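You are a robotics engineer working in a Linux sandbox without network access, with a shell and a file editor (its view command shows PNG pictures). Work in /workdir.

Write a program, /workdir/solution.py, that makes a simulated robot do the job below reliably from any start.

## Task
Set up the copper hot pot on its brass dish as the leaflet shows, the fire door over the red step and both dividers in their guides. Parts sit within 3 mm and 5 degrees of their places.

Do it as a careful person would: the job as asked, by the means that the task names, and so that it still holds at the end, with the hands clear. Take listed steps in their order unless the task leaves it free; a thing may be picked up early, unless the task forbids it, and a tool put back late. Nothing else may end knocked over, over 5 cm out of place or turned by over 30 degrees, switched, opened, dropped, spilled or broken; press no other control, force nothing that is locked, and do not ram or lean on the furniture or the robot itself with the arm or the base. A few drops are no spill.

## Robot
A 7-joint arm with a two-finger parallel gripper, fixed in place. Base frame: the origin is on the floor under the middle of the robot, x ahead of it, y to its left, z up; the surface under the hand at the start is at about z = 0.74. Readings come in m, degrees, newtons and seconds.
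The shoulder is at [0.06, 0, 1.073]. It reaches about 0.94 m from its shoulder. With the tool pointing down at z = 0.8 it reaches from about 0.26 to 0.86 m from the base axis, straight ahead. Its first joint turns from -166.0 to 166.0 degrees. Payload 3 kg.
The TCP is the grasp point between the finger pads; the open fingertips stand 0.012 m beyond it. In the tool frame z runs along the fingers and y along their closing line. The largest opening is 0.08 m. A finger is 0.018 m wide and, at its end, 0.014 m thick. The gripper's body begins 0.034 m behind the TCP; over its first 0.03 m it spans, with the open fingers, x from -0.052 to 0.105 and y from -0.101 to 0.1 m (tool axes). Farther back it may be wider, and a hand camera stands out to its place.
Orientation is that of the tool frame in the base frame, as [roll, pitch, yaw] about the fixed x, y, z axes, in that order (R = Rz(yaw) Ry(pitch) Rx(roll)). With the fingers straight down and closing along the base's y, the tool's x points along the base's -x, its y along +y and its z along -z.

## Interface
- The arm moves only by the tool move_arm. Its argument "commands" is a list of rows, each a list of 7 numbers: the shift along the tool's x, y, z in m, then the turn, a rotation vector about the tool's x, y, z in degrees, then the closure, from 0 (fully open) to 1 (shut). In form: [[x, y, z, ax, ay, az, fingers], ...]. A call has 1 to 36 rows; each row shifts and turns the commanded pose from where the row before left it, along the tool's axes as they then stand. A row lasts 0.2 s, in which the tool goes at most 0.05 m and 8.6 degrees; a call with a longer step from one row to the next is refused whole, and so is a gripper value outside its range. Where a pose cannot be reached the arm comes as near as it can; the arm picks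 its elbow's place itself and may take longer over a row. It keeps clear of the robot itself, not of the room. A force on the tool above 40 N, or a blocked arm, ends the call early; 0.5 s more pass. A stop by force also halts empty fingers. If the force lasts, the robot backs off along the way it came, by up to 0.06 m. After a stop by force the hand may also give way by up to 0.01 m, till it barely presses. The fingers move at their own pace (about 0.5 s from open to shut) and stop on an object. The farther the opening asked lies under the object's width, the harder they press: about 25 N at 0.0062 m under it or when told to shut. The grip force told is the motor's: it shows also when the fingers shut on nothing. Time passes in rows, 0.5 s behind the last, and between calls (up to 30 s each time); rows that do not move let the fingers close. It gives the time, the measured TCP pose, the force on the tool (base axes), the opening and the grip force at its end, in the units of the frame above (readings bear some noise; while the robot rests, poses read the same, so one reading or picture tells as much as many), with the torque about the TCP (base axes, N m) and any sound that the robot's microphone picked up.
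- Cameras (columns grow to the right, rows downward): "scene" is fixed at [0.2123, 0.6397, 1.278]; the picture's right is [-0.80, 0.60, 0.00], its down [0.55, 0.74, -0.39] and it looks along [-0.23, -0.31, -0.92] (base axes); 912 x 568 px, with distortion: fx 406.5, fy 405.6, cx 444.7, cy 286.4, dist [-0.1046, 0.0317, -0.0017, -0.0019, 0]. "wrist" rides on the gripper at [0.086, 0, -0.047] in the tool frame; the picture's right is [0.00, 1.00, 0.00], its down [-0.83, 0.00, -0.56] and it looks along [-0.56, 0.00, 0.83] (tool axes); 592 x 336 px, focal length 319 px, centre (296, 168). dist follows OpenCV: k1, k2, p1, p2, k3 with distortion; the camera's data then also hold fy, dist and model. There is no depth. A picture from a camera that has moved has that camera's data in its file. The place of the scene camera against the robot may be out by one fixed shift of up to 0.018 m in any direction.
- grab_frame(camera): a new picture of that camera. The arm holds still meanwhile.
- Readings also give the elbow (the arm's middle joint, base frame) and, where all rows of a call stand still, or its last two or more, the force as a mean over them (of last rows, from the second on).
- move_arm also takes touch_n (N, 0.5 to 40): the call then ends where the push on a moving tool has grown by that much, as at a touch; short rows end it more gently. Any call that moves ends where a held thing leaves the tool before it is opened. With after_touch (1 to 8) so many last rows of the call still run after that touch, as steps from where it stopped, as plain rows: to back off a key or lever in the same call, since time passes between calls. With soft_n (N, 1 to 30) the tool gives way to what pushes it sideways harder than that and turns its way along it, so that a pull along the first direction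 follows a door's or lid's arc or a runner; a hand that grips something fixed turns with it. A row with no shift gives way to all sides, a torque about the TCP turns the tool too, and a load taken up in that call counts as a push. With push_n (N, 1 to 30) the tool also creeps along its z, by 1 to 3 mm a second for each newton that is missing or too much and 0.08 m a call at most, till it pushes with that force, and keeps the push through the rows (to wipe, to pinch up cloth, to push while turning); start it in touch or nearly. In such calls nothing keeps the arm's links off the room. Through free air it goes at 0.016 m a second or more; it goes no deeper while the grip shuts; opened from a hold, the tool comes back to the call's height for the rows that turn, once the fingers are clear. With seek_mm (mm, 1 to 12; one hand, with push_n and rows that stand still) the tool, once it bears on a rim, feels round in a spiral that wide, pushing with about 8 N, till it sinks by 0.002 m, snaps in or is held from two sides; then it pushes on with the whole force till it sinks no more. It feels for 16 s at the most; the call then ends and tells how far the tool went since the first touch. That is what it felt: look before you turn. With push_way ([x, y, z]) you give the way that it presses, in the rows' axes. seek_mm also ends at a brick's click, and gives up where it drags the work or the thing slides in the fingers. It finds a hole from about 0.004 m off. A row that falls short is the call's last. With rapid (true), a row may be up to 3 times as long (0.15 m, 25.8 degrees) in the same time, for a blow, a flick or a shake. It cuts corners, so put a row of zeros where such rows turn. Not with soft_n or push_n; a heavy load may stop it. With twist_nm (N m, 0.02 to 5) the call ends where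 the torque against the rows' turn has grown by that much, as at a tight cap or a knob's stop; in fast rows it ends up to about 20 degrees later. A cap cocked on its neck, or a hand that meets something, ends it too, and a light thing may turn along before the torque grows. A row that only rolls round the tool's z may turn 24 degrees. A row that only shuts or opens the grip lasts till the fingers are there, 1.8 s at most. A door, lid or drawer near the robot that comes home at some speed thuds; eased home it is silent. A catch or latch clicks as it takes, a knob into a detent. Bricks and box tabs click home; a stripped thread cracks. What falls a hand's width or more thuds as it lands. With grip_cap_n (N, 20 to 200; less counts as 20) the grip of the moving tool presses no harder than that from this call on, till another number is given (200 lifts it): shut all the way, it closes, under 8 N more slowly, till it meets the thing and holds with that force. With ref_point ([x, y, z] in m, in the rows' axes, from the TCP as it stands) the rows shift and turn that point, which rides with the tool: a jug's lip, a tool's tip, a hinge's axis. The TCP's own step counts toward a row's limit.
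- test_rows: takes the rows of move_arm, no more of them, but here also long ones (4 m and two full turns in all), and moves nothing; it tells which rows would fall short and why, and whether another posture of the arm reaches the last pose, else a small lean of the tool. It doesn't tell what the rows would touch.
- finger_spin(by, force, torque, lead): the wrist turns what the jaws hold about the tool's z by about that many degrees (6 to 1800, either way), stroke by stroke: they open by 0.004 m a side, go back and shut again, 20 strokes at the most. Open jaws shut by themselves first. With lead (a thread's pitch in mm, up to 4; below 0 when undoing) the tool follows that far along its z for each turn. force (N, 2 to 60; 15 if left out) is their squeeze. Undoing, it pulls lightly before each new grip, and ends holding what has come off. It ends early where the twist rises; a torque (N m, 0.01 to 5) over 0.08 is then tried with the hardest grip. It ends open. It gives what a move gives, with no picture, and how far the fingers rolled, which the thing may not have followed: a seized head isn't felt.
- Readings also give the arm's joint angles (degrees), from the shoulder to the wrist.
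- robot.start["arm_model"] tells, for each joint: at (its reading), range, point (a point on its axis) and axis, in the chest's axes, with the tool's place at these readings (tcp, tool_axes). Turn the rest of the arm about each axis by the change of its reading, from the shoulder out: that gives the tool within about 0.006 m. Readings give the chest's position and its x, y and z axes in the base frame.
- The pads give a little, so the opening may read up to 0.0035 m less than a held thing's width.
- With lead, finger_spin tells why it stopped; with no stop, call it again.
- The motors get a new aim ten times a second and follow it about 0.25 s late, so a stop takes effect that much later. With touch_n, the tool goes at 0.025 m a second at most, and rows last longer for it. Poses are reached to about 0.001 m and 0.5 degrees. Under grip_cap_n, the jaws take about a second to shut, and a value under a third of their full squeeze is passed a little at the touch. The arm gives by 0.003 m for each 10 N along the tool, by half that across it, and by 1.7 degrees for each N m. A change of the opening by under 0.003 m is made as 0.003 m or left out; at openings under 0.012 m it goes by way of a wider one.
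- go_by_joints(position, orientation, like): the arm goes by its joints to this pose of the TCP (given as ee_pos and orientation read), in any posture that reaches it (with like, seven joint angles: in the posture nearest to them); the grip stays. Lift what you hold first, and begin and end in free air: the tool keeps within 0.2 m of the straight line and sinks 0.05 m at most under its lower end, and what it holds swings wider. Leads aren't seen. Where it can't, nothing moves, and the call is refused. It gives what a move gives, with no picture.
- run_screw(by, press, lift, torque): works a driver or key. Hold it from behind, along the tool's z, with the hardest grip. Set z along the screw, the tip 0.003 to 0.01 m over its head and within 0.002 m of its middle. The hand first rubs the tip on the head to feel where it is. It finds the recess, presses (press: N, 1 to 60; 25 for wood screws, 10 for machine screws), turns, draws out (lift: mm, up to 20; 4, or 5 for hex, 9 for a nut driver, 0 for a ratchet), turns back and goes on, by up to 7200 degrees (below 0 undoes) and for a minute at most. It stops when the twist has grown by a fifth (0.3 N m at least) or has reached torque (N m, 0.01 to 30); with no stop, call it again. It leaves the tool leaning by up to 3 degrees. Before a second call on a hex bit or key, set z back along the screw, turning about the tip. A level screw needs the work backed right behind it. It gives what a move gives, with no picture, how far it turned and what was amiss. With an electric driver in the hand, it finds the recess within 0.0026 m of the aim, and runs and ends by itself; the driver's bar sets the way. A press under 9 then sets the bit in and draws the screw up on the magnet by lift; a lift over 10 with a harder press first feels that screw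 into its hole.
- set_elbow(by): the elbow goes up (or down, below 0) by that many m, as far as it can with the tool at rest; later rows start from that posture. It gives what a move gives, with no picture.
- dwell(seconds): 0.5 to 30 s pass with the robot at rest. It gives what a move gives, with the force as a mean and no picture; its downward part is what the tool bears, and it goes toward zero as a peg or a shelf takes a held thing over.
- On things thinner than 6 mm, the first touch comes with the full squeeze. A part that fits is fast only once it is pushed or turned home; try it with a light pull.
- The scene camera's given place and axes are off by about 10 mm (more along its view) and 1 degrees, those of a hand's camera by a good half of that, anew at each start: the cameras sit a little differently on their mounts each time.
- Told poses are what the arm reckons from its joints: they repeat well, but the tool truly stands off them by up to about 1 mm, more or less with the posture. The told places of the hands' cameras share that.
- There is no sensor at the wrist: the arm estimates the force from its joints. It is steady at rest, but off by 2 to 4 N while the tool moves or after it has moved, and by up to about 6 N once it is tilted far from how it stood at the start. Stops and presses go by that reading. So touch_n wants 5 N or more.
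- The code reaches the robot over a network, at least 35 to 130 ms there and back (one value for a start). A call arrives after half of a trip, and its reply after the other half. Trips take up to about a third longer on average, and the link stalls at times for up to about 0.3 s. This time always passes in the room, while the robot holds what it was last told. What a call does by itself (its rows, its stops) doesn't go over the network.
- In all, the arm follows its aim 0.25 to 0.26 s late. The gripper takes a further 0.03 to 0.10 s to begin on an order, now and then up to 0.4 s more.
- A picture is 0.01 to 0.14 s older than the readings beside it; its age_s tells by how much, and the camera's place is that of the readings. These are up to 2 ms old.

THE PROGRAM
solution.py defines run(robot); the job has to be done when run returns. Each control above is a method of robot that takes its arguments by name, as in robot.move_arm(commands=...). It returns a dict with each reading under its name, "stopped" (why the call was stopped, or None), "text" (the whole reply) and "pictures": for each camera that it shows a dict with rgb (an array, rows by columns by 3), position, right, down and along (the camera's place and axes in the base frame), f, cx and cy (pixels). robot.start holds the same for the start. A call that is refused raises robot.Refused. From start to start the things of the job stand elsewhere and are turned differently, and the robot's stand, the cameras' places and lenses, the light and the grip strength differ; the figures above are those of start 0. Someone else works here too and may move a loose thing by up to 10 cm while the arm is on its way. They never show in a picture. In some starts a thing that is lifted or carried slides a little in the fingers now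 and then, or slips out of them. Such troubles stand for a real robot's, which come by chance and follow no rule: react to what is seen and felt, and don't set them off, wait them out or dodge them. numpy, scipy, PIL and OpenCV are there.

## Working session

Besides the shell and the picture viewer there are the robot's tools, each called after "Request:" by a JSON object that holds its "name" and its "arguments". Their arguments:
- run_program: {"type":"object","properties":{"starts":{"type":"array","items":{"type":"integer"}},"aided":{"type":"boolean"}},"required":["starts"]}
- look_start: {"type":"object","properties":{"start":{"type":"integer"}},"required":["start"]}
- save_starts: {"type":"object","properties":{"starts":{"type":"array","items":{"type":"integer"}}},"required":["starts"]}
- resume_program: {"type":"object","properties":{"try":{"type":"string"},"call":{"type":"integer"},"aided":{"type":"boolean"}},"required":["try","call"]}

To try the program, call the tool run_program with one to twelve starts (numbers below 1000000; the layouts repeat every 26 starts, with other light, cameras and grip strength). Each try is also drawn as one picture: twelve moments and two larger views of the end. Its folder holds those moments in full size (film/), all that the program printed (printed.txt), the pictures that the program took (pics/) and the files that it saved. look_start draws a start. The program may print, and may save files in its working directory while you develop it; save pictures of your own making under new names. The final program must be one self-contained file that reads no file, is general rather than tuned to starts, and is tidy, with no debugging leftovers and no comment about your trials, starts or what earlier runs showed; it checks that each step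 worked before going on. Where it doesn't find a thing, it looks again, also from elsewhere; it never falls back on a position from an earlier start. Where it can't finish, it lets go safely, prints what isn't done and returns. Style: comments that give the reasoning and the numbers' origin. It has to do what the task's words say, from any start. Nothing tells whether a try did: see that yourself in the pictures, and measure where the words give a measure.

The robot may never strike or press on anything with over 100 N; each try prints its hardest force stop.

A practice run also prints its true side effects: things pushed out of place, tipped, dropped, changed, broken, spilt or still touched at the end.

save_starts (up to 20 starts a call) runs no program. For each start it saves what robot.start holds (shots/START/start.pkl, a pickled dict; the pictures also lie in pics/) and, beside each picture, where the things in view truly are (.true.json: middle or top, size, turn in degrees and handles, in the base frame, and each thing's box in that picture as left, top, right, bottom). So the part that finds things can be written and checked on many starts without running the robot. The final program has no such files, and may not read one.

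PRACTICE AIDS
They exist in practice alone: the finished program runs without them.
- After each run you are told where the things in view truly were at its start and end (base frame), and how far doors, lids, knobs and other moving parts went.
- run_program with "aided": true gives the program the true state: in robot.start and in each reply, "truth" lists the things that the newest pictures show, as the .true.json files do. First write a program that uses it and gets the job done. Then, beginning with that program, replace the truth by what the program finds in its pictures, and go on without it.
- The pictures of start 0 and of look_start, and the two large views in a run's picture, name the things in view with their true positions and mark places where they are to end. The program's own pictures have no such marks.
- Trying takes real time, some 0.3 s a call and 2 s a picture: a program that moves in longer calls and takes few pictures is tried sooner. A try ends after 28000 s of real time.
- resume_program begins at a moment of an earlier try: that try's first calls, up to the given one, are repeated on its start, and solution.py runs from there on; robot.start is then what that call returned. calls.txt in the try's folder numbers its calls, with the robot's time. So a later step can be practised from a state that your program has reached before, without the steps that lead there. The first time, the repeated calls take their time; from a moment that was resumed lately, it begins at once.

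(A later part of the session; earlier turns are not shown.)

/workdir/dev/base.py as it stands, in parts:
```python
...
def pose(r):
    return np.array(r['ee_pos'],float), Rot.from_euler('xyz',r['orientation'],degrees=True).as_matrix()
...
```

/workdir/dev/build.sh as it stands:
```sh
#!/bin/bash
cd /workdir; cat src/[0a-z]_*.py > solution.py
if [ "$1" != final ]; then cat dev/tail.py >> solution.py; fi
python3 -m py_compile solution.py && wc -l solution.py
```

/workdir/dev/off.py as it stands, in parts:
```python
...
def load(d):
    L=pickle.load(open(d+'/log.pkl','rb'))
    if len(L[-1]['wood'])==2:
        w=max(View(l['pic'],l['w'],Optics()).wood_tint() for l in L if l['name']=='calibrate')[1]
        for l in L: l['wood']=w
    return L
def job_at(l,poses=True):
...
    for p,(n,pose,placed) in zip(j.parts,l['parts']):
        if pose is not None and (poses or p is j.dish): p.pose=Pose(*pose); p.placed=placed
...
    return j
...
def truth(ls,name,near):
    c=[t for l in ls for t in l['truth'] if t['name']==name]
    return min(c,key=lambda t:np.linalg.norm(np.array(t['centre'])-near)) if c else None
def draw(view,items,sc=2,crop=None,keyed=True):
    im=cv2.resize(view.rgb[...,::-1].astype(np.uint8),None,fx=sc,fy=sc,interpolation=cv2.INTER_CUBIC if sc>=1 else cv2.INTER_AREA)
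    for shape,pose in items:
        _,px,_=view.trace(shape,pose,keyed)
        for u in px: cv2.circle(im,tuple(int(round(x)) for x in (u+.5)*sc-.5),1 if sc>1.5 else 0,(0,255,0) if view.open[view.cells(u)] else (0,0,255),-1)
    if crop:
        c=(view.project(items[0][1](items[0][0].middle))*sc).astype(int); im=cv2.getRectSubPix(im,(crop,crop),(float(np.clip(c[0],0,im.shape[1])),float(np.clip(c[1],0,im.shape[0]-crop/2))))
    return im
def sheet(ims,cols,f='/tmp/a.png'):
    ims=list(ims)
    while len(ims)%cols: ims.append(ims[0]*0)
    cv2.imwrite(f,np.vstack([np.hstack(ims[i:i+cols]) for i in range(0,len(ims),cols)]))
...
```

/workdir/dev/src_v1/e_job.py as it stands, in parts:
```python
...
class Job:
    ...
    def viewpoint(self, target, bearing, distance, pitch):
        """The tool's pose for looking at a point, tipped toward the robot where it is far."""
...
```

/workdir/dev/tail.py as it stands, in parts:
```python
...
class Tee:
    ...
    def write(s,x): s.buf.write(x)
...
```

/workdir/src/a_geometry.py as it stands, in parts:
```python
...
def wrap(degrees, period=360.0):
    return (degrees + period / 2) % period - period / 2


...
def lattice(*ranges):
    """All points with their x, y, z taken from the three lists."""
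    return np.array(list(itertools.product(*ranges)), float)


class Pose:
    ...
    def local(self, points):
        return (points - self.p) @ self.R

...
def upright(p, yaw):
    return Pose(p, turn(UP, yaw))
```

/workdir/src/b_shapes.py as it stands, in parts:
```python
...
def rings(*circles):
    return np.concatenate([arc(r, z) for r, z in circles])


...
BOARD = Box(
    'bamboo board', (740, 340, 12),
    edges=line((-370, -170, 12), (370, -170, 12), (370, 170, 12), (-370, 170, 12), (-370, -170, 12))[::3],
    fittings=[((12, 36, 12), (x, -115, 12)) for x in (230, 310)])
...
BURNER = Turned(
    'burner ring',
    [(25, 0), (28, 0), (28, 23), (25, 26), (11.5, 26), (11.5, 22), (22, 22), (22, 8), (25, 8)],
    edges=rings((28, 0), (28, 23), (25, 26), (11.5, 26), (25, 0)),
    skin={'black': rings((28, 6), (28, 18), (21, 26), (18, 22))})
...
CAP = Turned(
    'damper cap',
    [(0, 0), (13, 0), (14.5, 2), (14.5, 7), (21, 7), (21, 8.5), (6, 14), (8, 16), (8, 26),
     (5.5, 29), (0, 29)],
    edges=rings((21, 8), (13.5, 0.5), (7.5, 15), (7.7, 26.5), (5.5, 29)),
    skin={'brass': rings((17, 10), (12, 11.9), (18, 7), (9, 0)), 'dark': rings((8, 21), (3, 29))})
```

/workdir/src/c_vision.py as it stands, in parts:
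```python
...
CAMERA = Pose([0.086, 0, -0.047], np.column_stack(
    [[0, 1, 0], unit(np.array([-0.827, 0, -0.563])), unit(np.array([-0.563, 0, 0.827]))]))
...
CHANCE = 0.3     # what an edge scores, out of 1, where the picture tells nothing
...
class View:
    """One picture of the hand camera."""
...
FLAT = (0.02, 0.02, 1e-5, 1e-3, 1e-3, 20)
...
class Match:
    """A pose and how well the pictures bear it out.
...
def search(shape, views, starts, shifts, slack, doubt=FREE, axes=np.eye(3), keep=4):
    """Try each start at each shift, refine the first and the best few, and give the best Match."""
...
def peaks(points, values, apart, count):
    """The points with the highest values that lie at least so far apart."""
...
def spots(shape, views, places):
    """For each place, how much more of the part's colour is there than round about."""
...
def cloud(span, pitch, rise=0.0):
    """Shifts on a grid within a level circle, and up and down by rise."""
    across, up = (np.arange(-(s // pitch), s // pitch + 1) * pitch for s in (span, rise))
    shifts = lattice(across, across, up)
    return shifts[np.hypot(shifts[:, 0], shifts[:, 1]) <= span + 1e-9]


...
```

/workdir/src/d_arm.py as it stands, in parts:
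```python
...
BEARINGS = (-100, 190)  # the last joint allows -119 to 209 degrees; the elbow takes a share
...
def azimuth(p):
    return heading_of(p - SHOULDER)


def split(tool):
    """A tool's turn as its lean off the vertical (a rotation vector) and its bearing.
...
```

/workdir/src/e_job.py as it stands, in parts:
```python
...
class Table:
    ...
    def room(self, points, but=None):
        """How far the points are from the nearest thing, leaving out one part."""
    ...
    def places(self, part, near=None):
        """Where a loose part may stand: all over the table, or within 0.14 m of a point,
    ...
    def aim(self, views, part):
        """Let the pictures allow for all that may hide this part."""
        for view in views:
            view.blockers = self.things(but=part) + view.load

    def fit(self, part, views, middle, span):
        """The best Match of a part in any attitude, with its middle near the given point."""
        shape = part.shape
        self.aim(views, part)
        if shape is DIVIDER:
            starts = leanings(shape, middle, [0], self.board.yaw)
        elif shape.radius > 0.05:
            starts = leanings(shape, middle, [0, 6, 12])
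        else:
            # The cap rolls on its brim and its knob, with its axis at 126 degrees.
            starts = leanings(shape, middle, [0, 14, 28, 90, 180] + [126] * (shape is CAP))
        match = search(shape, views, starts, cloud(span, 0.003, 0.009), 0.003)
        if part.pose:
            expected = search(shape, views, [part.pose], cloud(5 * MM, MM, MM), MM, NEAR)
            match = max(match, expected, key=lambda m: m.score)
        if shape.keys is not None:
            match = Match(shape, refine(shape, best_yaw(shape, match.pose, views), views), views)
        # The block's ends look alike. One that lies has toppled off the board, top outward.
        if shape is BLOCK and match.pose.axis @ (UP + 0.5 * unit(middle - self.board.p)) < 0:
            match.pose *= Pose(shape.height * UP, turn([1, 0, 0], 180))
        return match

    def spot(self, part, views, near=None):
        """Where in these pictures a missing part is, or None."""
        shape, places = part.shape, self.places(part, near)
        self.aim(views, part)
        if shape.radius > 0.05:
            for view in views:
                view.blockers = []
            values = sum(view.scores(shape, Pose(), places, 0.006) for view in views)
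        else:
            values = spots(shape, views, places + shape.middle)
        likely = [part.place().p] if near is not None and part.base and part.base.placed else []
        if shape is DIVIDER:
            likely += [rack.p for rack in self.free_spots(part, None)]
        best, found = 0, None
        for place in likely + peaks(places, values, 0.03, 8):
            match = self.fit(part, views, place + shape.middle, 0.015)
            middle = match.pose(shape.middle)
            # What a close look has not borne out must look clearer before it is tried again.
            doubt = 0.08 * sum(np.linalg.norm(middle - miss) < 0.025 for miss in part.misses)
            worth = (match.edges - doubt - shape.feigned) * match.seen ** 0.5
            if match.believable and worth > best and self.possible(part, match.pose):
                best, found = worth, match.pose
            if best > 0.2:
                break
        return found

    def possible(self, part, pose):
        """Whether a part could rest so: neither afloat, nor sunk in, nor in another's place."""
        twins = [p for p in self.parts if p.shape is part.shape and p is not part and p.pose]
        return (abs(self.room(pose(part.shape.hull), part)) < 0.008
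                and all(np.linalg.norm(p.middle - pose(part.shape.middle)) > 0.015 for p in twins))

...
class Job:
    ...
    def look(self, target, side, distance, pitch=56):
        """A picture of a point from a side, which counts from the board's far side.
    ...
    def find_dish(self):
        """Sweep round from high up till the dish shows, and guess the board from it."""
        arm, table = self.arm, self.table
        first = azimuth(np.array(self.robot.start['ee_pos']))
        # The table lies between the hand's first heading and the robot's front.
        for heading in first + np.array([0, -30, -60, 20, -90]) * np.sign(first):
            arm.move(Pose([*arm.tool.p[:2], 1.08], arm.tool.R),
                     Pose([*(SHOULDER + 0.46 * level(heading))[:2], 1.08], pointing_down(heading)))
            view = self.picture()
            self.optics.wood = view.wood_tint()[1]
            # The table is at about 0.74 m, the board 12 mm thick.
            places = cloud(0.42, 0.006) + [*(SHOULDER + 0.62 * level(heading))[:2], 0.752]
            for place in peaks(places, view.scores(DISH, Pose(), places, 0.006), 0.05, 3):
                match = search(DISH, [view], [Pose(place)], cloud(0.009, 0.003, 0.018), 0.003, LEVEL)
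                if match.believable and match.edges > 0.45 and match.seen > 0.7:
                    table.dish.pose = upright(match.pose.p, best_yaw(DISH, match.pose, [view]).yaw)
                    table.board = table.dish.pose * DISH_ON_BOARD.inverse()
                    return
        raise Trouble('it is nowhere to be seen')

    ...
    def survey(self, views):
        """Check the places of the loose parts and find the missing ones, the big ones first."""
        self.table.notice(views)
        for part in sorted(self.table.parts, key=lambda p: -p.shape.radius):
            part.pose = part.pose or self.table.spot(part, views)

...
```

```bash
sub(f,'''def between(a, b, stride):''','''def awkwardness(tool):
    """What a pose costs: leaning, and a last joint far from the middle of its range."""
    lean, bearing = split(tool)
    return np.degrees(np.linalg.norm(lean)) / 8 + (abs(bearing - 20) / 90) ** 2


def viewpoint(target, bearing, distance, pitch):
    """The tool's pose for looking at a point, tipped toward the robot where that is far.

    With the fingers straight down the camera looks down at a pitch of 56 degrees.
    """
    R = pointing_down(azimuth(target) + bearing) @ turn([0, 1, 0], pitch - 56)
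    tool = Pose(target - R @ CAMERA([0, 0, distance]), R)
    for _ in range(20):
        if overreach(tool) > -0.01:
            tool = tool.turned(turn(level(azimuth(target) + 90), -2), target)
    return tool


def between(a, b, stride):''')
sub(f,'''def hand_points(opening):''','''@functools.lru_cache
def hand_points(opening):''')
sub(f,'''class Arm:''','''def arm_points(tool, opening):
    """The same in the base frame, with a ball of 65 mm round the wrist's centre."""
    ball = 0.065 * np.array([-UP, *[level(a) for a in range(0, 360, 90)]])
    return np.concatenate([tool(hand_points(opening)), posture(tool)[0] + ball])


class Arm:''')
sub(f,'''    def untangle(self):''','''    def back_off(self):
        """Draw the fingers 0.04 m back and up."""
        self.move(drawn_in(self.tool.shifted(0.04 * unit(UP - self.tool.axis))), stride=0.008)

    def untangle(self):''')
E
cat > dev/tail.py <<'E'


# ======== practice harness (not part of the final program) ========
import pickle, time, traceback, inspect, sys, io
np.set_printoptions(precision=1, suppress=True, linewidth=200)
LOG=[]; TRUTH={}; EVENTS=[]; JOB=[]
class Proxy:
    def __init__(s,r): s.r=r; s.start=r.start; s.Refused=r.Refused; s.t=0; s.n=0
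    def __getattr__(s,k):
        f=getattr(s.r,k)
        def g(**a):
            o=f(**a); s.n+=1
            s.t=o.get('time',s.t)
            if k=='move_arm':
                EVENTS.append((s.n,s.t,o['ee_pos'],o['grip_width'],o['stopped'],o['contact_force'],o['joint angles'],len(a['commands']),inspect.stack()[3].function,o['text'][-200:]))
                if o['stopped'] and 'as much as was asked' not in o['stopped']: print('   [call %d t=%.0f] STOP %s at %s'%(s.n,s.t,o['stopped'][:70],o['ee_pos']))
            if k=='grab_frame':
                s.last=o
            return o
        return g
def _truth(name,near):
    c=[t for t in LOG[-1]['truth'] if t['name']==name]
    return min(c,key=lambda t:np.linalg.norm(np.array(t['centre'])-near)) if c else None
def cmp(tag,shape,pose,m=None):
    if pose is None: print('  ',tag,shape.name,'NONE'); return
    mid=pose(shape.middle); t=_truth(shape.name,mid)
    o='   %-8s %-13s'%(tag,shape.name)
    o+=' err %s tilt %.1f/%d'%((mid-t['centre'])*1000,pose.tilt,t['tilt']) if t else ' at %s tilt %.1f'%(mid*1000,pose.tilt)
    if shape.period: o+=' yaw %.1f/%s'%(pose.yaw,t and t['yaw'])
    if m: o+=' e%.2f c%.2f s%.2f'%(m.edges,m.colour,m.seen)
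    print(o)
def hook(name,cls=Job):
    def deco(fn):
        old=getattr(cls,name)
        setattr(cls,name,lambda self,*a,**k: fn(self,lambda: old(self,*a,**k),*a,**k))
    return deco
@hook('picture')
def _(job,call):
    v=call(); o=job.robot.last; T=job.table; JOB[:]=[job]
    st=[f.function for f in inspect.stack() if f.function in Job.__dict__ and f.function not in('picture','look','work')]
    LOG.append(dict(name=st[0] if st else '',part=getattr(job,'now',''),pic=o['pictures']['wrist'],w=job.arm.width,truth=o.get('truth',[]),slip=(job.optics.slip.p,job.optics.slip.R),wood=job.optics.wood,call=job.robot.n,
        parts=[(p.name,p.pose and (p.pose.p,p.pose.R),p.placed) for p in T.parts],load=job.load and (job.load.name,job.hold.p,job.hold.R),board=T.board and (T.board.p,T.board.R)))
    return v
@hook('calibrate')
def _(job,call):
    call(); cmp('calib',DISH,job.table.dish.pose); print('   slip',job.optics.slip.p*1000,Rotation.from_matrix(job.optics.slip.R).as_rotvec(degrees=True),'wood',np.round(job.optics.wood,2).tolist())
@hook('survey')
def _(job,call,views):
    call(); T=job.table; miss=[p.name for p in T.parts if not p.pose]
    print('   survey pic %d board'%len(LOG),T.board.p*1000,round(T.board.yaw,1))
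    if miss: print('survey misses',miss)
    for p in T.parts:
        if p.pose and not p.placed: cmp('survey',p.shape,p.pose)
@hook('fit_in')
def _(job,call,part):
    job.now=part.name; print('== %s  call %d pic %d t=%.0f'%(part.name,job.robot.n,len(LOG),job.robot.t)); return call()
@hook('locate')
def _(job,call,part):
    v=call(); cmp('locate',part.shape,part.pose,(job.table.aim(v,part),Match(part.shape,part.pose,v))[1])
    if part.base:
        off=part.place().local(part.middle)-part.shape.middle
        if np.linalg.norm(off)<.02: print('   off place' if part.seated() else 'NOT SEATED '+part.name,off*1000,'tilt %.1f'%part.pose.tilt,'rel dish',job.table.dish.pose.local(part.pose.p)*1000)
    return v
@hook('seek')
def _(job,call,part):
    print('seek %s, call %d pic %d'%(part.name,job.robot.n,len(LOG))); call(); cmp('seek',part.shape,part.pose)
@hook('seen_hold')
def _(job,call,view):
    h=call(); print('   seen hold',h and ((h.p-job.hold.p)*1000,round(angle_between(h.axis,job.hold.axis),1))); return h
@hook('feel',Arm)
def _(arm,call,goal,*a):
    s=call(); who=inspect.stack()[2].function
    print('   feel %s: short %.1f lean %.0f bearing %.0f'%(who,s*1000,angle_between(arm.tool.axis,-UP),split(arm.tool)[1]),arm.reading['contact_force']); return s
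@hook('way_in',Table)
def _(T,call,*a):
    w=call()
    if w and inspect.stack()[2].function=='put_in': print('   fall %.0f'%(w[1]*1000))
    return w
@hook('put_down')
def _(job,call):
    print('put_down %s, call %d'%(job.load.name,job.robot.n)); call()
class Tee:
    def __init__(s): s.old=sys.stdout; s.buf=io.StringIO()
    def write(s,x): s.buf.write(x)
    def flush(s): pass
_run=run
def run(robot):
    t=time.process_time(); p=Proxy(robot); sys.stdout=Tee()
    try: _run(p)
    except Exception: print(traceback.format_exc())
    pickle.dump(LOG,open('log.pkl','wb')); pickle.dump(EVENTS,open('events.pkl','wb'))
    txt=sys.stdout.buf.getvalue(); sys.stdout=sys.stdout.old; open('full.txt','w').write(txt)
    print('\n'.join([l[:150] for l in txt.split('\n') if l and (not l.startswith(('  ','==')) or 'STOP' in l or 'File' in l)][:30]))
    print('cpu %.0f s, %d pictures'%(time.process_time()-t,len(LOG)))
E
python3 - <<'E'
s=open('/workdir/dev/off.py').read()
s=s.replace("""    j=Job(Fake()); j.optics.slip=Pose(*l['slip']); j.optics.wood=l['wood']; j.board=Pose(*l['board'])
""","""    j=Job(Fake()); j.optics.slip=Pose(*l['slip']); j.optics.wood=l['wood']; j.table.board=Pose(*l['board']); j.parts=j.table.parts; j.dish=j.table.dish
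""").replace("    return j\n","    if l['load']: j.load=next(p for p in j.parts if p.name==l['load'][0] and not p.pose); j.hold=Pose(*l['load'][1:])\n    return j\n")
s=s.replace("v.blockers=[(p.shape,p.pose) for p in j.parts if p.placed]; return v","v.blockers=[(p.shape,p.pose) for p in j.parts if p.placed]; v.load=[(j.load.shape,v.tool*j.hold)] if j.load else []; return v")
open('/workdir/dev/off.py','w').write(s)
E
dev/build.sh; grep -h "ee_pos" -r shots --include=*.txt | head -3; python3 - <<'E'
import pickle,glob,numpy as np
o=[]
for f in sorted(glob.glob('/workdir/shots/*/start.pkl'),key=lambda f:int(f.split('/')[-2])):
    s=pickle.load(open(f,'rb')); p=s['ee_pos']; o.append('%s:%.0f'%(f.split('/')[-2],np.degrees(np.arctan2(p[1],p[0]-.06))))
print(' '.join(o))
import os
o=[]
for d in sorted(glob.glob('/workdir/runs/01[1-5]_start*')):
    L=pickle.load(open(d+'/log.pkl','rb')); p=L[-1]['parts'][0][1][0]; c=L[0]['pic']
    o.append('%d:n%d dish %.0f first %.0f'%(int(d.split('start')[1])%26,sum(l['name']=='find_dish' for l in L),np.degrees(np.arctan2(p[1],p[0]-.06)),np.degrees(np.arctan2(c['position'][1],c['position'][0]-.06))))
print('; '.join(o))
E
```

```text
1600 solution.py
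0:91 1:22 2:50 3:69 4:13 5:35 6:123 7:56 8:44 9:82 10:53 11:11 12:77 13:113 14:65 15:70 16:61 17:116 18:61 19:101 20:6 21:27 22:54 23:107 24:7 25:60
0:n1 dish 78 first 88; 1:n2 dish 52 first 102; 2:n1 dish 39 first 18; 3:n1 dish 73 first 92; 4:n1 dish 39 first 61; 5:n1 dish 74 first 78; 6:n2 dish 78 first 118; 7:n1 dish 73 first 46; 8:n2 dish 74 first 115; 9:n3 dish 74 first 33; 10:n3 dish 43 first 1; 11:n3 dish 52 first 4; 12:n1 dish 60 first 38; 14:n1 dish 43 first 16; 15:n2 dish 43 first 94; 16:n2 dish 52 first 84; 17:n1 dish 77 first 97; 18:n1 dish 79 first 94; 19:n2 dish 60 first 99; 21:n1 dish 62 first 93; 22:n3 dish 30 first -16; 23:n3 dish 69 first 23; 24:n1 dish 30 first 3; 25:n1 dish 62 first 46; 13:n1 dish 78 first 57; 20:n2 dish 52 first 100; 10:n1 dish 43 first 25; 13:n1 dish 78 first 51; 18:n1 dish 79 first 63; 10:n1 dish 43 first 25; 18:n1 dish 79 first 63; 20:n2 dish 52 first 83; 20:n1 dish 52 first 40
```

```bash
cd /workdir && python3 - <<'E'
import pickle,glob,numpy as np,json
np.set_printoptions(precision=2,suppress=True)
H={}
for d in sorted(glob.glob('/workdir/runs/01[1-5]_start*')):
    L=pickle.load(open(d+'/log.pkl','rb')); H[int(d.split('start')[1])%26]=(L[-1]['parts'][0][1][0],L[-1]['board'])
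h=lambda p:np.degrees(np.arctan2(p[1],p[0]-.06))
for f in sorted(glob.glob('/workdir/shots/*/start.pkl'),key=lambda f:int(f.split('/')[-2])):
    n=int(f.split('/')[-2]); s=pickle.load(open(f,'rb')); c=s['pictures']['scene']; p=np.array(c['position']); a=np.array(c['along']); aim=p+a*(.75-p[2])/a[2]
    d,b=H[n%26]
    print(n,'dish %.0f r%.2f cam %.0f aim %.0f r%.2f hand %.0f'%(h(d),np.hypot(d[0]-.06,d[1]),h(p),h(aim),np.hypot(aim[0]-.06,aim[1]),h(s['ee_pos'])),'aim in board',(aim-b[0])@b[1],'hand',(np.array(s['ee_pos'])-b[0])@b[1])
E
```

```text
0 dish 78 r0.74 cam 77 aim 88 r0.46 hand 91 aim in board [-0.13 -0.21  0.01] hand [-0.16 -0.17  0.29]
1 dish 52 r0.68 cam 56 aim 54 r0.39 hand 22 aim in board [ 0.02 -0.25  0.01] hand [ 0.22 -0.3   0.26]
2 dish 39 r0.68 cam -70 aim -8 r0.87 hand 50 aim in board [ 0.62 -0.1   0.01] hand [-0.11 -0.19  0.31]
3 dish 73 r0.70 cam 90 aim 75 r0.66 hand 69 aim in board [-0.03  0.01  0.01] hand [-0.02 -0.17  0.26]
4 dish 39 r0.68 cam -70 aim -15 r0.76 hand 13 aim in board [ 0.58 -0.25  0.01] hand [ 0.15 -0.27  0.28]
5 dish 74 r0.75 cam 90 aim 60 r0.47 hand 35 aim in board [ 0.03 -0.27  0.01] hand [ 0.15 -0.42  0.34]
6 dish 78 r0.74 cam 63 aim 71 r0.46 hand 123 aim in board [-0.   -0.24  0.01] hand [-0.37 -0.34  0.27]
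7 dish 73 r0.70 cam 90 aim 77 r0.64 hand 56 aim in board [-0.05 -0.01  0.01] hand [ 0.08 -0.21  0.34]
8 dish 74 r0.75 cam 91 aim 93 r0.31 hand 44 aim in board [-0.22 -0.36  0.01] hand [ 0.11 -0.37  0.34]
9 dish 74 r0.75 cam 56 aim 63 r0.38 hand 82 aim in board [-0.03 -0.33  0.01] hand [-0.15 -0.3   0.32]
10 dish 43 r0.68 cam -54 aim 30 r0.62 hand 53 aim in board [ 0.14 -0.03  0.01] hand [-0.09 -0.11  0.29]
11 dish 52 r0.68 cam 91 aim 91 r0.31 hand 11 aim in board [-0.14 -0.42  0.01] hand [ 0.27 -0.34  0.3 ]
12 dish 60 r0.70 cam -63 aim 164 r0.16 hand 77 aim in board [ 0.04 -0.71  0.01] hand [-0.1  -0.18  0.27]
13 dish 78 r0.74 cam 56 aim 90 r0.29 hand 113 aim in board [-0.15 -0.38  0.01] hand [-0.35 -0.21  0.35]
14 dish 43 r0.68 cam 56 aim 56 r0.52 hand 65 aim in board [-0.12 -0.12  0.01] hand [-0.19 -0.17  0.3 ]
15 dish 43 r0.68 cam 56 aim 66 r0.38 hand 70 aim in board [-0.16 -0.28  0.01] hand [-0.21 -0.24  0.32]
16 dish 52 r0.68 cam 62 aim 55 r0.53 hand 61 aim in board [-0.01 -0.11  0.01] hand [-0.07 -0.12  0.35]
17 dish 77 r0.69 cam 57 aim 87 r0.80 hand 116 aim in board [-0.1   0.18  0.01] hand [-0.4  -0.11  0.33]
18 dish 79 r0.79 cam 90 aim 76 r0.60 hand 61 aim in board [-0.   -0.14  0.01] hand [ 0.09 -0.28  0.28]
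19 dish 60 r0.70 cam 56 aim 65 r0.35 hand 101 aim in board [ 0.06 -0.3   0.01] hand [-0.23 -0.36  0.33]
20 dish 52 r0.68 cam 62 aim 47 r0.31 hand 6 aim in board [ 0.07 -0.32  0.01] hand [ 0.37 -0.28  0.32]
21 dish 62 r0.60 cam 76 aim 57 r0.32 hand 27 aim in board [ 0.11 -0.22  0.01] hand [ 0.29 -0.2   0.33]
22 dish 30 r0.65 cam -74 aim 20 r0.98 hand 54 aim in board [0.25 0.3  0.01] hand [-0.25 -0.07  0.29]
23 dish 69 r0.72 cam 91 aim 92 r0.53 hand 107 aim in board [-0.27 -0.1   0.01] hand [-0.39 -0.18  0.28]
24 dish 30 r0.65 cam -91 aim 147 r0.06 hand 7 aim in board [-0.23 -0.6   0.01] hand [ 0.12 -0.21  0.31]
25 dish 62 r0.60 cam 63 aim 72 r0.63 hand 60 aim in board [-0.11  0.03  0.01] hand [ 0.06 -0.08  0.26]
```

```bash
cd /workdir && python3 - <<'E'
def sub(f,a,b):
    s=open(f).read(); assert s.count(a)==1,(f,a,s.count(a)); open(f,'w').write(s.replace(a,b))
sub('src/e_job.py','''        # The table lies between the hand's first heading and the robot's front.
        for heading in first + np.array([0, -30, -60, 20, -90]) * np.sign(first):
''','''        # The hand starts over the table. From there it goes to the robot's front first, and
        # never far behind the robot, where the room is unknown.
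        for heading in [first, *np.clip(first + np.array([-35, 35, -70, 70]) * np.sign(first), -110, 110)]:
''')
E
dev/build.sh
cat > dev/o1.py <<'E'
# offline survey + look poses
exec(open('/workdir/dev/off.py').read())
runs=sorted(glob.glob('/workdir/runs/01[1-5]_start*'))
if len(sys.argv)>1: runs=runs[int(sys.argv[1])::2]
for d in runs:
    L=load(d); ls=[l for l in L if l['name']=='overview'][:3]
    j=job_at(ls[-1],False); T=j.table; t0=time.time()
    vs=[View(l['pic'],l['w'],j.optics) for l in ls]
    starts=[T.board*upright((0,0,0),a) for a in (0,-2,2,-5,5)]
    T.board=search(BOARD,vs,starts,cloud(.11,.004),.004,FLAT).pose
    j.survey(vs); o=d[-11:]
    for p in T.parts[1:]:
        if not p.pose: o+=' MISSING '+p.name; continue
        t=truth(ls,p.name,p.middle); e=np.linalg.norm(p.middle-t['centre'])*1000
        if e>4 or abs(p.pose.tilt-t['tilt'])>8: o+=' | %s err %.0f tilt %.0f/%d'%(p.name,e,p.pose.tilt,t['tilt'])
    # look poses
    got=[]; j.travel=lambda tool: got.append(tool); j.picture=lambda:None
    for name,target,side,dist,pitch in [(p.name,p.middle,s,.15+p.shape.radius,56) for p in T.parts[1:] if p.pose for s in (55,-55)]+[('cal',T.dish.middle,*a) for a in ((-75, 0.25, 56), (0, 0.28, 42), (10, 0.2, 56), (90, 0.24, 72), (170, 0.25, 56))]+[('ov',t,s,.38,62) for t in T.board(lattice([-0.26, 0, 0.26], [-0.065], [0.03])) for s in (0,)]:
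        try:
            j.look(target,side,dist,pitch); b=np.clip(wrap(T.board.yaw+90-azimuth(target))+side,BEARINGS[0]+15,BEARINGS[1]-15); nom=viewpoint(target,b,dist,pitch)
            da=np.degrees(Rotation.from_matrix(nom.R.T@got[-1].R).magnitude()); dd=np.linalg.norm((got[-1]*CAMERA).p-target)-dist
            if da>20 or dd>.05: o+=' [%s %d: %.0f° %.0fmm]'%(name[:12],side,da,dd*1000)
        except Trouble: o+=' [NO LOOK %s %d]'%(name,side)
    print(o,'%.0fs'%(time.time()-t0),flush=True)
E
(python3 dev/o1.py 0 > /tmp/o0.txt 2>&1 &  python3 dev/o1.py 1 > /tmp/o1.txt 2>&1; wait); cat /tmp/o0.txt /tmp/o1.txt | sort | cut -c1-250
```

```text
1601 solution.py
011_start26 15s
011_start27 | broth divider err 9 tilt 1/0 14s
011_start28 21s
011_start29 | broth divider err 5 tilt 1/0 56s
011_start30 | broth divider err 4 tilt 5/0 [fire stand -55: 58° -0mm] 14s
011_start31 20s
011_start32 | broth divider err 7 tilt 1/0 86s
011_start33 | burner ring err 400 tilt 7/0 80s
011_start34 | broth divider err 8 tilt 2/0 48s
011_start35 | broth divider err 7 tilt 2/0 17s
011_start36 | fuel holder err 2 tilt 9/0 | broth divider err 6 tilt 1/0 30s
011_start37 | broth divider err 4 tilt 1/0 13s
012_start38 14s
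012_start40 47s
012_start41 | burner ring err 322 tilt 35/0 | broth divider err 11 tilt 1/0 [burner ring 55: 30° -0mm] 32s
012_start42 | burner ring err 281 tilt 37/0 | broth divider err 5 tilt 0/0 [burner ring 55: 30° -0mm] [burner ring -55: 4° 60mm] 48s
012_start43 19s
012_start44 | broth divider err 5 tilt 1/0 19s
012_start45 [fire stand -55: 55° -0mm] 43s
012_start47 [damper cap 55: 30° -0mm] [damper cap -55: 45° 60mm] 12s
012_start48 45s
012_start49 | broth divider err 4 tilt 1/0 60s
012_start50 13s
012_start51 | broth divider err 6 tilt 1/0 43s
013_start39 14s
013_start46 13s
014_start62 18s
014_start65 13s
014_start70 14s
015_start62 | broth divider err 6 tilt 3/0 19s
015_start70 14s
015_start72 | broth divider err 5 tilt 2/0 49s
015_start98 13s
```

```bash
cd /workdir && cat > /tmp/t.py <<'E'
exec(open('/workdir/dev/off.py').read())
ims=[]
for r in ('011_start33','012_start41','012_start42','011_start34'):
    L=load('/workdir/runs/'+r); ls=[l for l in L if l['name']=='overview'][:3]
    j=job_at(ls[-1],False); T=j.table; vs=[View(l['pic'],l['w'],j.optics) for l in ls]
    for p in T.parts[1:]:
        if p.shape.radius>.05: t=truth(ls,p.name,0); p.pose=T.fit(p,vs,np.array(t['centre']),.006).pose
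    part=T.parts[3]; t=truth(ls,part.name,0); places=T.places(part); values=spots(BURNER,vs,places+BURNER.middle); M=[]
    for pl in peaks(places,values,.03,8):
        m=T.fit(part,vs,pl+BURNER.middle,.015); M.append(m); mid=m.pose(BURNER.middle)
        print(r[-2:],'spot %.2f'%values[np.linalg.norm(places-pl,axis=1).argmin()],'d %3.0f'%(np.linalg.norm(mid-t['centre'])*1000),'e%.2f c%.2f s%.2f n%d score %.0f tilt %.0f room %.0f'%(m.edges,m.colour,m.seen,m.count,m.score,m.pose.tilt,1000*T.room(m.pose(BURNER.hull),part)),m.believable) if m.edges>.33 or m.colour>.6 else 0
    for v in (vs[1],vs[0] if r[-2:]!='41' else vs[2]): v.blockers=[]; ims.append(draw(v,[(BURNER,m.pose) for m in M if m.believable],1.3))
sheet(ims[:6],2)
E
python3 /tmp/t.py
```

```text
33 spot 1.36 d   3 e0.42 c0.83 s0.81 n455 score 126 tilt 2 room -1 True
33 spot 0.82 d 478 e0.25 c0.90 s0.64 n208 score 31 tilt 30 room -34 False
33 spot 0.79 d 405 e0.50 c0.67 s0.49 n26 score 6 tilt 12 room -6 True
33 spot 0.76 d 370 e0.18 c0.90 s0.43 n180 score 14 tilt 89 room 1 False
33 spot 0.74 d 384 e0.54 c0.91 s0.48 n70 score 24 tilt 41 room -11 True
33 spot 0.69 d 384 e0.16 c0.81 s0.37 n190 score 2 tilt 19 room 1 False
33 spot 0.69 d 320 e0.23 c0.68 s0.42 n98 score 5 tilt 30 room -5 False
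41 spot 1.42 d   2 e0.51 c0.68 s1.00 n562 score 166 tilt 1 room -1 True
41 spot 0.76 d 334 e0.58 c0.76 s0.54 n55 score 20 tilt 35 room -11 True
41 spot 0.60 d 450 e0.34 c0.45 s0.93 n299 score 4 tilt 27 room -13 False
41 spot 0.55 d 296 e0.34 c0.32 s0.77 n255 score -14 tilt 30 room -3 False
41 spot 0.45 d 368 e0.25 c0.91 s0.45 n127 score 19 tilt 28 room -1 False
41 spot 0.44 d  14 e0.26 c0.72 s1.00 n546 score 14 tilt 90 room -6 False
41 spot 0.40 d 362 e0.51 c0.43 s0.30 n41 score 8 tilt 25 room -23 True
42 spot 1.36 d   1 e0.57 c0.70 s0.66 n369 score 132 tilt 1 room -0 True
42 spot 0.76 d 379 e0.19 c0.89 s0.73 n292 score 26 tilt 32 room -0 False
42 spot 0.76 d 281 e0.63 c0.53 s0.53 n62 score 21 tilt 36 room -8 True
42 spot 0.61 d 239 e0.14 c0.90 s0.33 n171 score 5 tilt 95 room -4 False
42 spot 0.60 d 222 e0.31 c0.88 s0.41 n185 score 33 tilt 96 room -9 False
42 spot 0.51 d 262 e0.35 c0.74 s0.39 n82 score 14 tilt 14 room -6 False
42 spot 0.46 d 296 e0.15 c0.62 s0.48 n229 score -19 tilt 90 room -2 False
42 spot 0.46 d 407 e0.25 c0.88 s0.51 n225 score 30 tilt 36 room -11 False
34 spot 1.21 d   1 e0.52 c0.79 s0.71 n399 score 147 tilt 17 room -0 True
34 spot 0.91 d   1 e0.52 c0.79 s0.72 n401 score 146 tilt 17 room -0 True
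34 spot 0.86 d 384 e0.50 c0.19 s0.29 n44 score 2 tilt 2 room -4 False
34 spot 0.75 d 360 e0.30 c0.97 s0.44 n94 score 23 tilt 4 room -2 False
34 spot 0.73 d 517 e0.29 c0.79 s0.77 n326 score 44 tilt 32 room -37 False
34 spot 0.67 d 484 e0.28 c0.72 s0.62 n252 score 24 tilt 31 room -22 False
34 spot 0.66 d 353 e0.24 c1.00 s0.39 n127 score 24 tilt 1 room -2 False
34 spot 0.61 d 394 e0.18 c0.75 s0.57 n273 score -4 tilt 91 room -0 False
```

View /tmp/a.png

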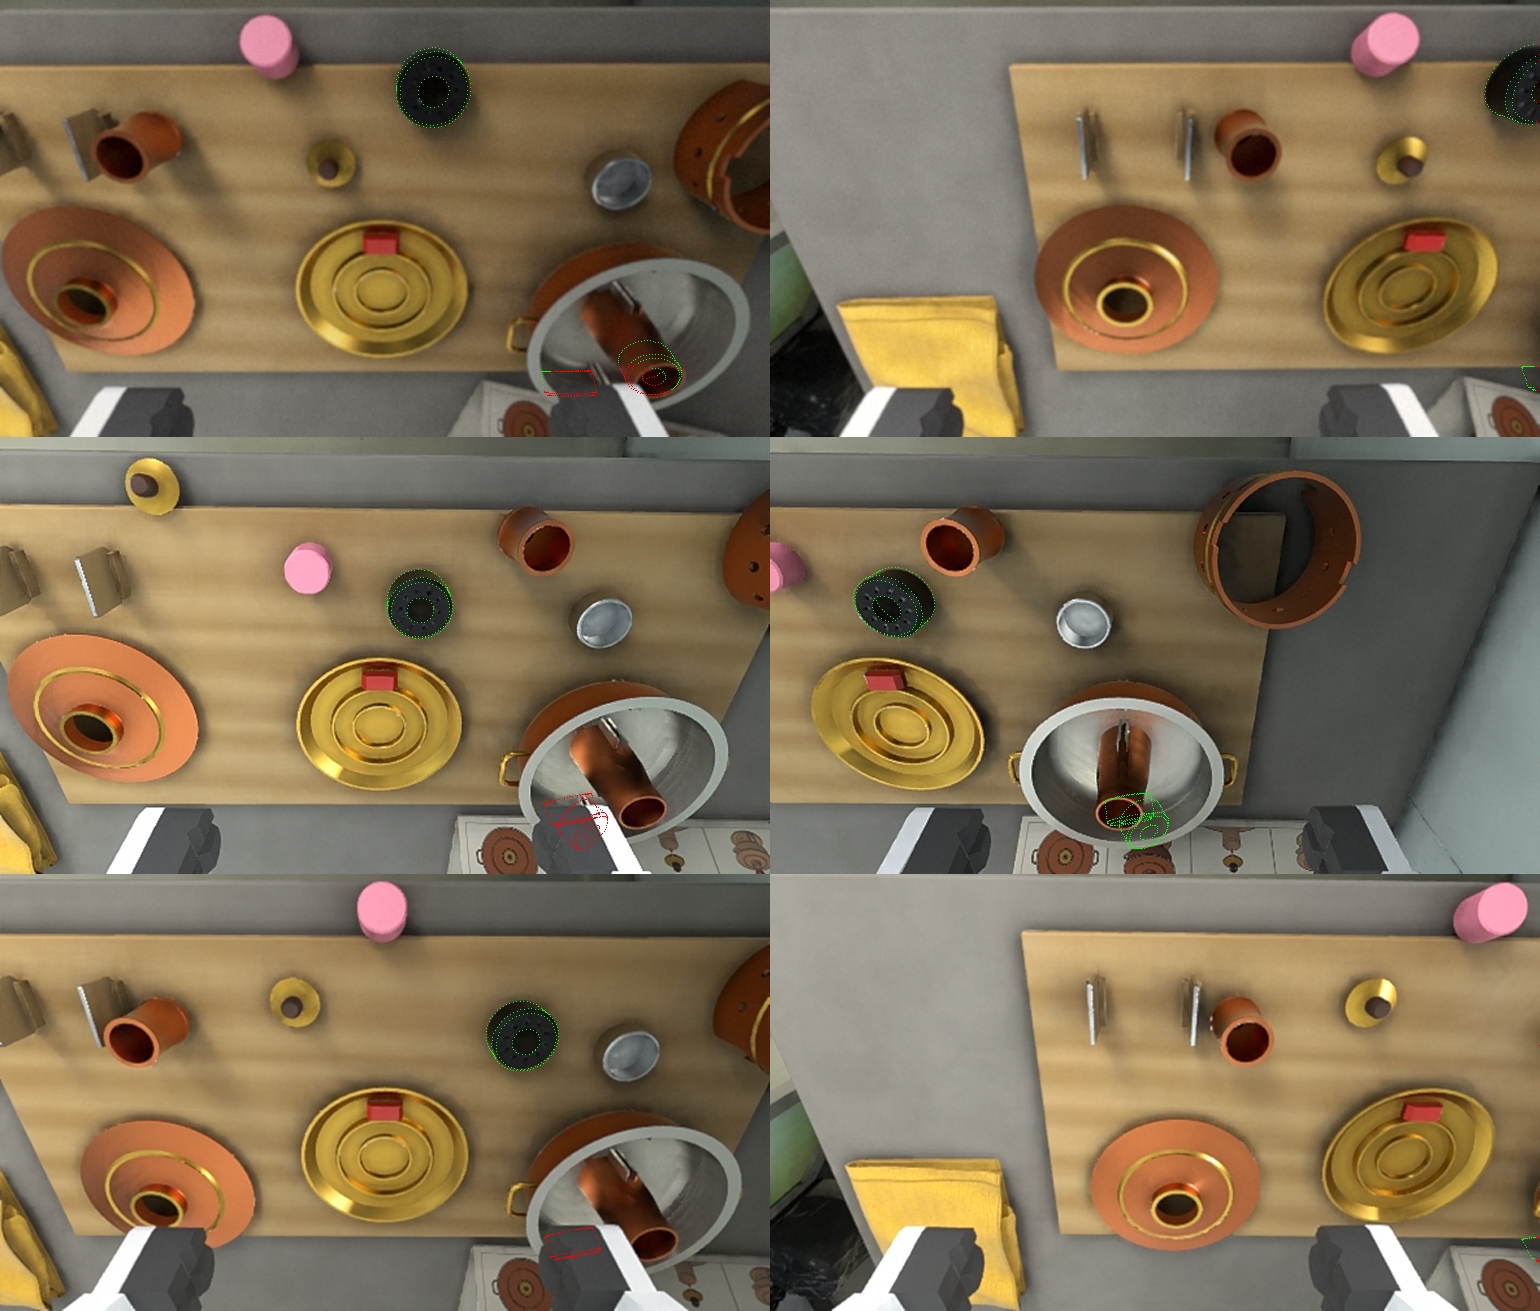

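```bash
cd /workdir && python3 - <<'E'
def sub(f,a,b):
    s=open(f).read(); assert s.count(a)==1,(f,a,s.count(a)); open(f,'w').write(s.replace(a,b))
sub('src/e_job.py','''        best, found = 0, None
''','''        best, found = 25, None   # scraps of other things score up to about this
''')
sub('src/e_job.py','''            # What a close look has not borne out must look clearer before it is tried again.
            doubt = 0.08 * sum(np.linalg.norm(middle - miss) < 0.025 for miss in part.misses)
            worth = (match.edges - doubt - shape.feigned) * match.seen ** 0.5
            if match.believable and worth > best and self.possible(part, match.pose):
                best, found = worth, match.pose
            if best > 0.2:
                break
''','''            # What a close look has not borne out counts half each time.
            worth = match.score / 2 ** sum(np.linalg.norm(middle - miss) < 0.025 for miss in part.misses)
            if match.believable and worth > best and self.possible(part, match.pose):
                best, found = worth, match.pose
                if worth > 50 and match.edges > shape.feigned + 0.1:
                    break
''')
sub('src/e_job.py','''        self.aim(views, part)
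        if shape.radius > 0.05:
            for view in views:''','''        if shape.radius > 0.05:
            for view in views:''')
s=open('dev/o1.py').read()
s=s.replace("        if e>4 or","        T.aim(vs,p); m=Match(p.shape,p.pose,vs); o+=' %.0f'%m.score if m.score<60 and e<12 else ''; o+='(%s)'%p.name[-5:] if m.score<60 else ''\n        if e>12 or")
s=s[:s.index("    # look poses")]+"    print(o,'%.0fs'%(time.time()-t0),flush=True)\n"
open('dev/o1b.py','w').write(s)
E
(python3 dev/o1b.py 0 > /tmp/o0.txt 2>&1 &  python3 dev/o1b.py 1 > /tmp/o1.txt 2>&1; wait); cat /tmp/o0.txt /tmp/o1.txt | sort | cut -c1-250; dev/build.sh
```

```text
011_start26 50(vider) 13s
011_start27 58(vider) 12s
011_start28 53(vider) 36(vider) 13s
011_start29 44(vider) 13s
011_start30 43(vider) 13s
011_start31 56(vider) 12s
011_start32 35(vider) 19s
011_start33 33(vider) 19s
011_start34 49(vider) 13s
011_start35 44(vider) 16s
011_start36 | fuel holder err 2 tilt 9/0 48(vider) 13s
011_start37 53(vider) 12s
012_start38 56(vider) 13s
012_start40 42(vider) 17s
012_start41 59(vider) 14s
012_start42 51(vider) 12s
012_start43 48(vider) 12s
012_start44 42(vider) 12s
012_start45 39(vider) 16s
012_start47 60(vider) 12s
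012_start48 49(vider) 13s
012_start49 48(vider) 16s
012_start50 13s
012_start51 47(vider) | damper cap err 390 tilt 121/31 19s
013_start39 12s
013_start46 12s
014_start62 38(vider) 11s
014_start65 12s
014_start70 52(vider) 12s
015_start62 38(vider) 11s
015_start70 53(vider) 12s
015_start72 48(vider) 12s
015_start98 58(vider) 11s
1599 solution.py
```

```bash
cd /workdir && cat > /tmp/t.py <<'E'
exec(open('/workdir/dev/off.py').read())
ims=[]
for r in ('012_start51','012_start45','012_start47','011_start35','012_start38','012_start40'):
    L=load('/workdir/runs/'+r); ls=[l for l in L if l['name']=='overview'][:3]
    j=job_at(ls[-1],False); T=j.table; vs=[View(l['pic'],l['w'],j.optics) for l in ls]
    for p in T.parts[1:]:
        if p.shape.radius>.05: t=truth(ls,p.name,0); p.pose=T.fit(p,vs,np.array(t['centre']),.006).pose
    part=T.parts[-1]; t=truth(ls,part.name,0); places=T.places(part); values=spots(CAP,vs,places+CAP.middle); M=[]
    for pl in peaks(places,values,.03,8):
        m=T.fit(part,vs,pl+CAP.middle,.015); M.append(m); mid=m.pose(CAP.middle)
        print(r[-2:],'spot %.2f'%values[np.linalg.norm(places-pl,axis=1).argmin()],'d %3.0f'%(np.linalg.norm(mid-t['centre'])*1000),'e%.2f c%.2f s%.2f n%d score %.0f tilt %.0f room %.0f'%(m.edges,m.colour,m.seen,m.count,m.score,m.pose.tilt,1000*T.room(m.pose(CAP.hull),part)),T.board.local(mid)*1000) if m.believable else 0
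    if r[-2:]=='51':
        for v in (vs[0],vs[2]): v.blockers=[]; ims.append(draw(v,[(CAP,m.pose) for m in M if m.believable],1.3))
sheet(ims,2)
E
python3 /tmp/t.py
```

```text
51 spot 0.74 d 279 e0.45 c0.85 s0.34 n106 score 44 tilt 126 room 2 [454.4  69.   14.9]
51 spot 0.66 d   2 e0.74 c0.92 s0.32 n87 score 63 tilt 30 room 2 [ 346.5 -189.    21.1]
51 spot 0.59 d 391 e0.38 c0.94 s0.69 n204 score 80 tilt 122 room 3 [421.7 195.7  17.1]
51 spot 0.59 d 341 e0.40 c0.86 s0.54 n151 score 47 tilt 88 room -1 [434.9 141.5  20.1]
51 spot 0.51 d 297 e0.38 c0.95 s0.40 n118 score 43 tilt 130 room 6 [428.   97.4  19.4]
51 spot 0.51 d 296 e0.44 c0.87 s0.33 n103 score 42 tilt 126 room -3 [487.7  72.3  10.7]
45 spot 0.68 d   2 e0.62 c0.94 s0.97 n254 score 153 tilt 32 room -0 [  21.8 -186.    18.4]
47 spot 0.78 d 306 e0.49 c0.96 s0.40 n119 score 56 tilt 129 room 10 [424.4  80.5  23. ]
47 spot 0.75 d 457 e0.47 c0.92 s0.66 n193 score 87 tilt 127 room 1 [426.5 243.7  14.4]
47 spot 0.70 d   1 e0.75 c0.95 s0.64 n172 score 127 tilt 29 room 1 [ 277.5 -189.3   19.7]
47 spot 0.69 d 361 e0.48 c0.94 s0.63 n188 score 88 tilt 126 room 3 [421.8 142.3  15.5]
47 spot 0.63 d 408 e0.46 c0.95 s0.63 n186 score 89 tilt 123 room 4 [421.5 193.8  18. ]
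47 spot 0.62 d 356 e0.47 c0.92 s0.65 n194 score 88 tilt 129 room 2 [419.9 137.6  15.9]
47 spot 0.59 d 321 e0.46 c0.87 s0.33 n103 score 44 tilt 127 room 6 [475.1  65.4  19. ]
47 spot 0.52 d 338 e0.49 c0.88 s0.33 n105 score 48 tilt 126 room 6 [502.4  63.6  18.9]
35 spot 0.84 d 483 e0.45 c0.86 s0.33 n102 score 43 tilt 125 room 14 [454.8  59.4  27.6]
35 spot 0.76 d 528 e0.36 c0.97 s0.64 n190 score 79 tilt 121 room -2 [424.4 174.3  13.2]
35 spot 0.73 d 545 e0.40 c0.93 s0.69 n206 score 83 tilt 123 room 1 [422.3 201.2  15.5]
35 spot 0.62 d   2 e0.71 c0.97 s0.76 n198 score 146 tilt 11 room -0 [  38.7 -186.4   16.2]
35 spot 0.60 d 507 e0.42 c0.83 s0.33 n95 score 38 tilt 129 room -4 [474.7  71.5   9.4]
35 spot 0.54 d 507 e0.40 c0.94 s0.47 n139 score 58 tilt 128 room 1 [422.5 144.2  13.8]
35 spot 0.50 d 491 e0.37 c0.91 s0.40 n120 score 40 tilt 126 room -1 [431.1 108.9  12.3]
35 spot 0.45 d 529 e0.40 c0.83 s0.32 n100 score 38 tilt 121 room 2 [501.4  69.9  17. ]
38 spot 0.86 d 460 e0.44 c0.91 s0.41 n123 score 48 tilt 132 room 1 [428.1  79.3  15.2]
38 spot 0.76 d   1 e0.66 c0.95 s0.79 n211 score 134 tilt 35 room 0 [  50.1 -185.2   19.2]
38 spot 0.69 d 494 e0.48 c0.95 s0.50 n143 score 71 tilt 130 room 2 [422.1 141.6  15.8]
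38 spot 0.67 d 484 e0.50 c0.84 s0.33 n95 score 47 tilt 130 room 8 [464.4  67.   21.1]
38 spot 0.64 d 524 e0.44 c0.95 s0.49 n144 score 64 tilt 126 room -0 [425.  181.8  12.8]
38 spot 0.57 d 571 e0.39 c0.98 s0.55 n163 score 68 tilt 129 room 1 [427.2 244.9  14.4]
38 spot 0.47 d 483 e0.38 c0.93 s0.53 n158 score 61 tilt 130 room 3 [419.3 127.2  16.4]
38 spot 0.44 d 578 e0.36 c0.95 s0.42 n99 score 33 tilt 121 room 14 [448.2 234.6  28.5]
40 spot 0.82 d 296 e0.37 c0.85 s0.33 n96 score 33 tilt 127 room 13 [445.3  60.   25.7]
40 spot 0.67 d   1 e0.71 c0.96 s0.60 n156 score 119 tilt 10 room -0 [ 284.  -188.5   16.1]
40 spot 0.67 d 329 e0.37 c0.91 s0.33 n105 score 37 tilt 126 room 0 [489.6  69.1  14. ]
40 spot 0.61 d 337 e0.45 c0.83 s0.55 n169 score 63 tilt 127 room 17 [411.8 123.9  30.1]
```

View /tmp/a.png

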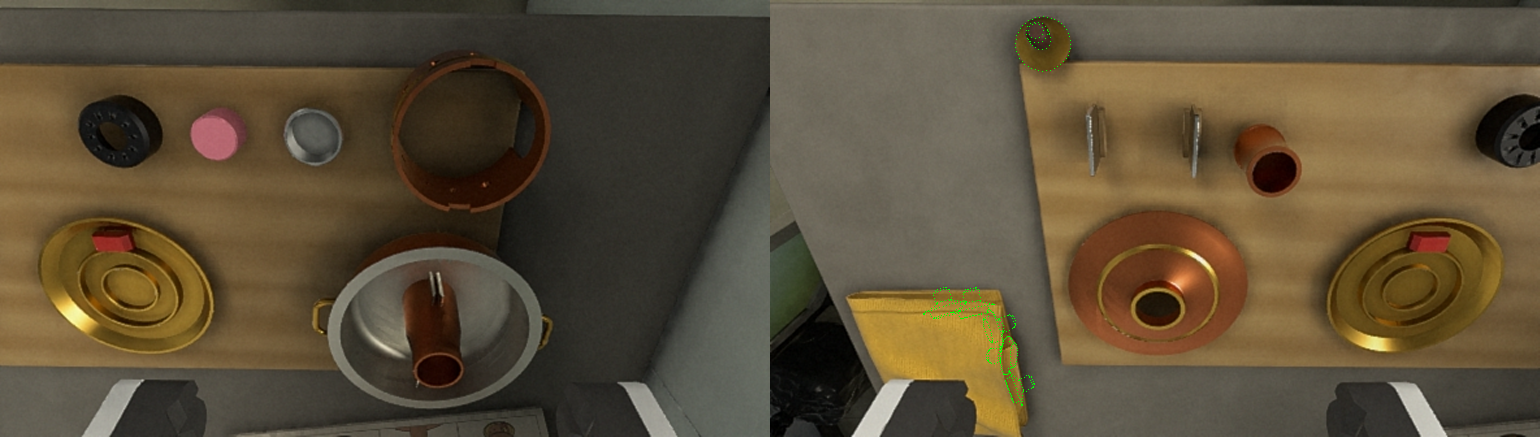

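```bash
cd /workdir && python3 - <<'E'
def sub(f,a,b):
    s=open(f).read(); assert s.count(a)==1,(f,a,s.count(a)); open(f,'w').write(s.replace(a,b))
sub('src/e_job.py','''        best, found = 25, None   # scraps of other things score up to about this
''','''        best, found = 4, None   # a divider seen from afar, the faintest part, is worth 6
''')
sub('src/e_job.py','''            worth = match.score / 2 ** sum(np.linalg.norm(middle - miss) < 0.025 for miss in part.misses)
''','''            misses = sum(np.linalg.norm(middle - miss) < 0.025 for miss in part.misses)
            worth = match.score * (match.edges - CHANCE) / 2 ** misses
''')
sub('src/e_job.py','if worth > 50 and match.edges','if worth > 12 and match.edges')
sub('src/b_shapes.py',"'dark': rings((8, 21), (3, 29))})","'dark': rings((8, 21), (3, 29))},\n    feigned=0.45)")
E
(python3 dev/o1b.py 0 > /tmp/o0.txt 2>&1 &  python3 dev/o1b.py 1 > /tmp/o1.txt 2>&1; wait); cat /tmp/o0.txt /tmp/o1.txt | sort | grep -E "MISS|err|Error"; dev/build.sh
```

```text
011_start36 | fuel holder err 2 tilt 9/0 48(vider) 12s
1601 solution.py
```

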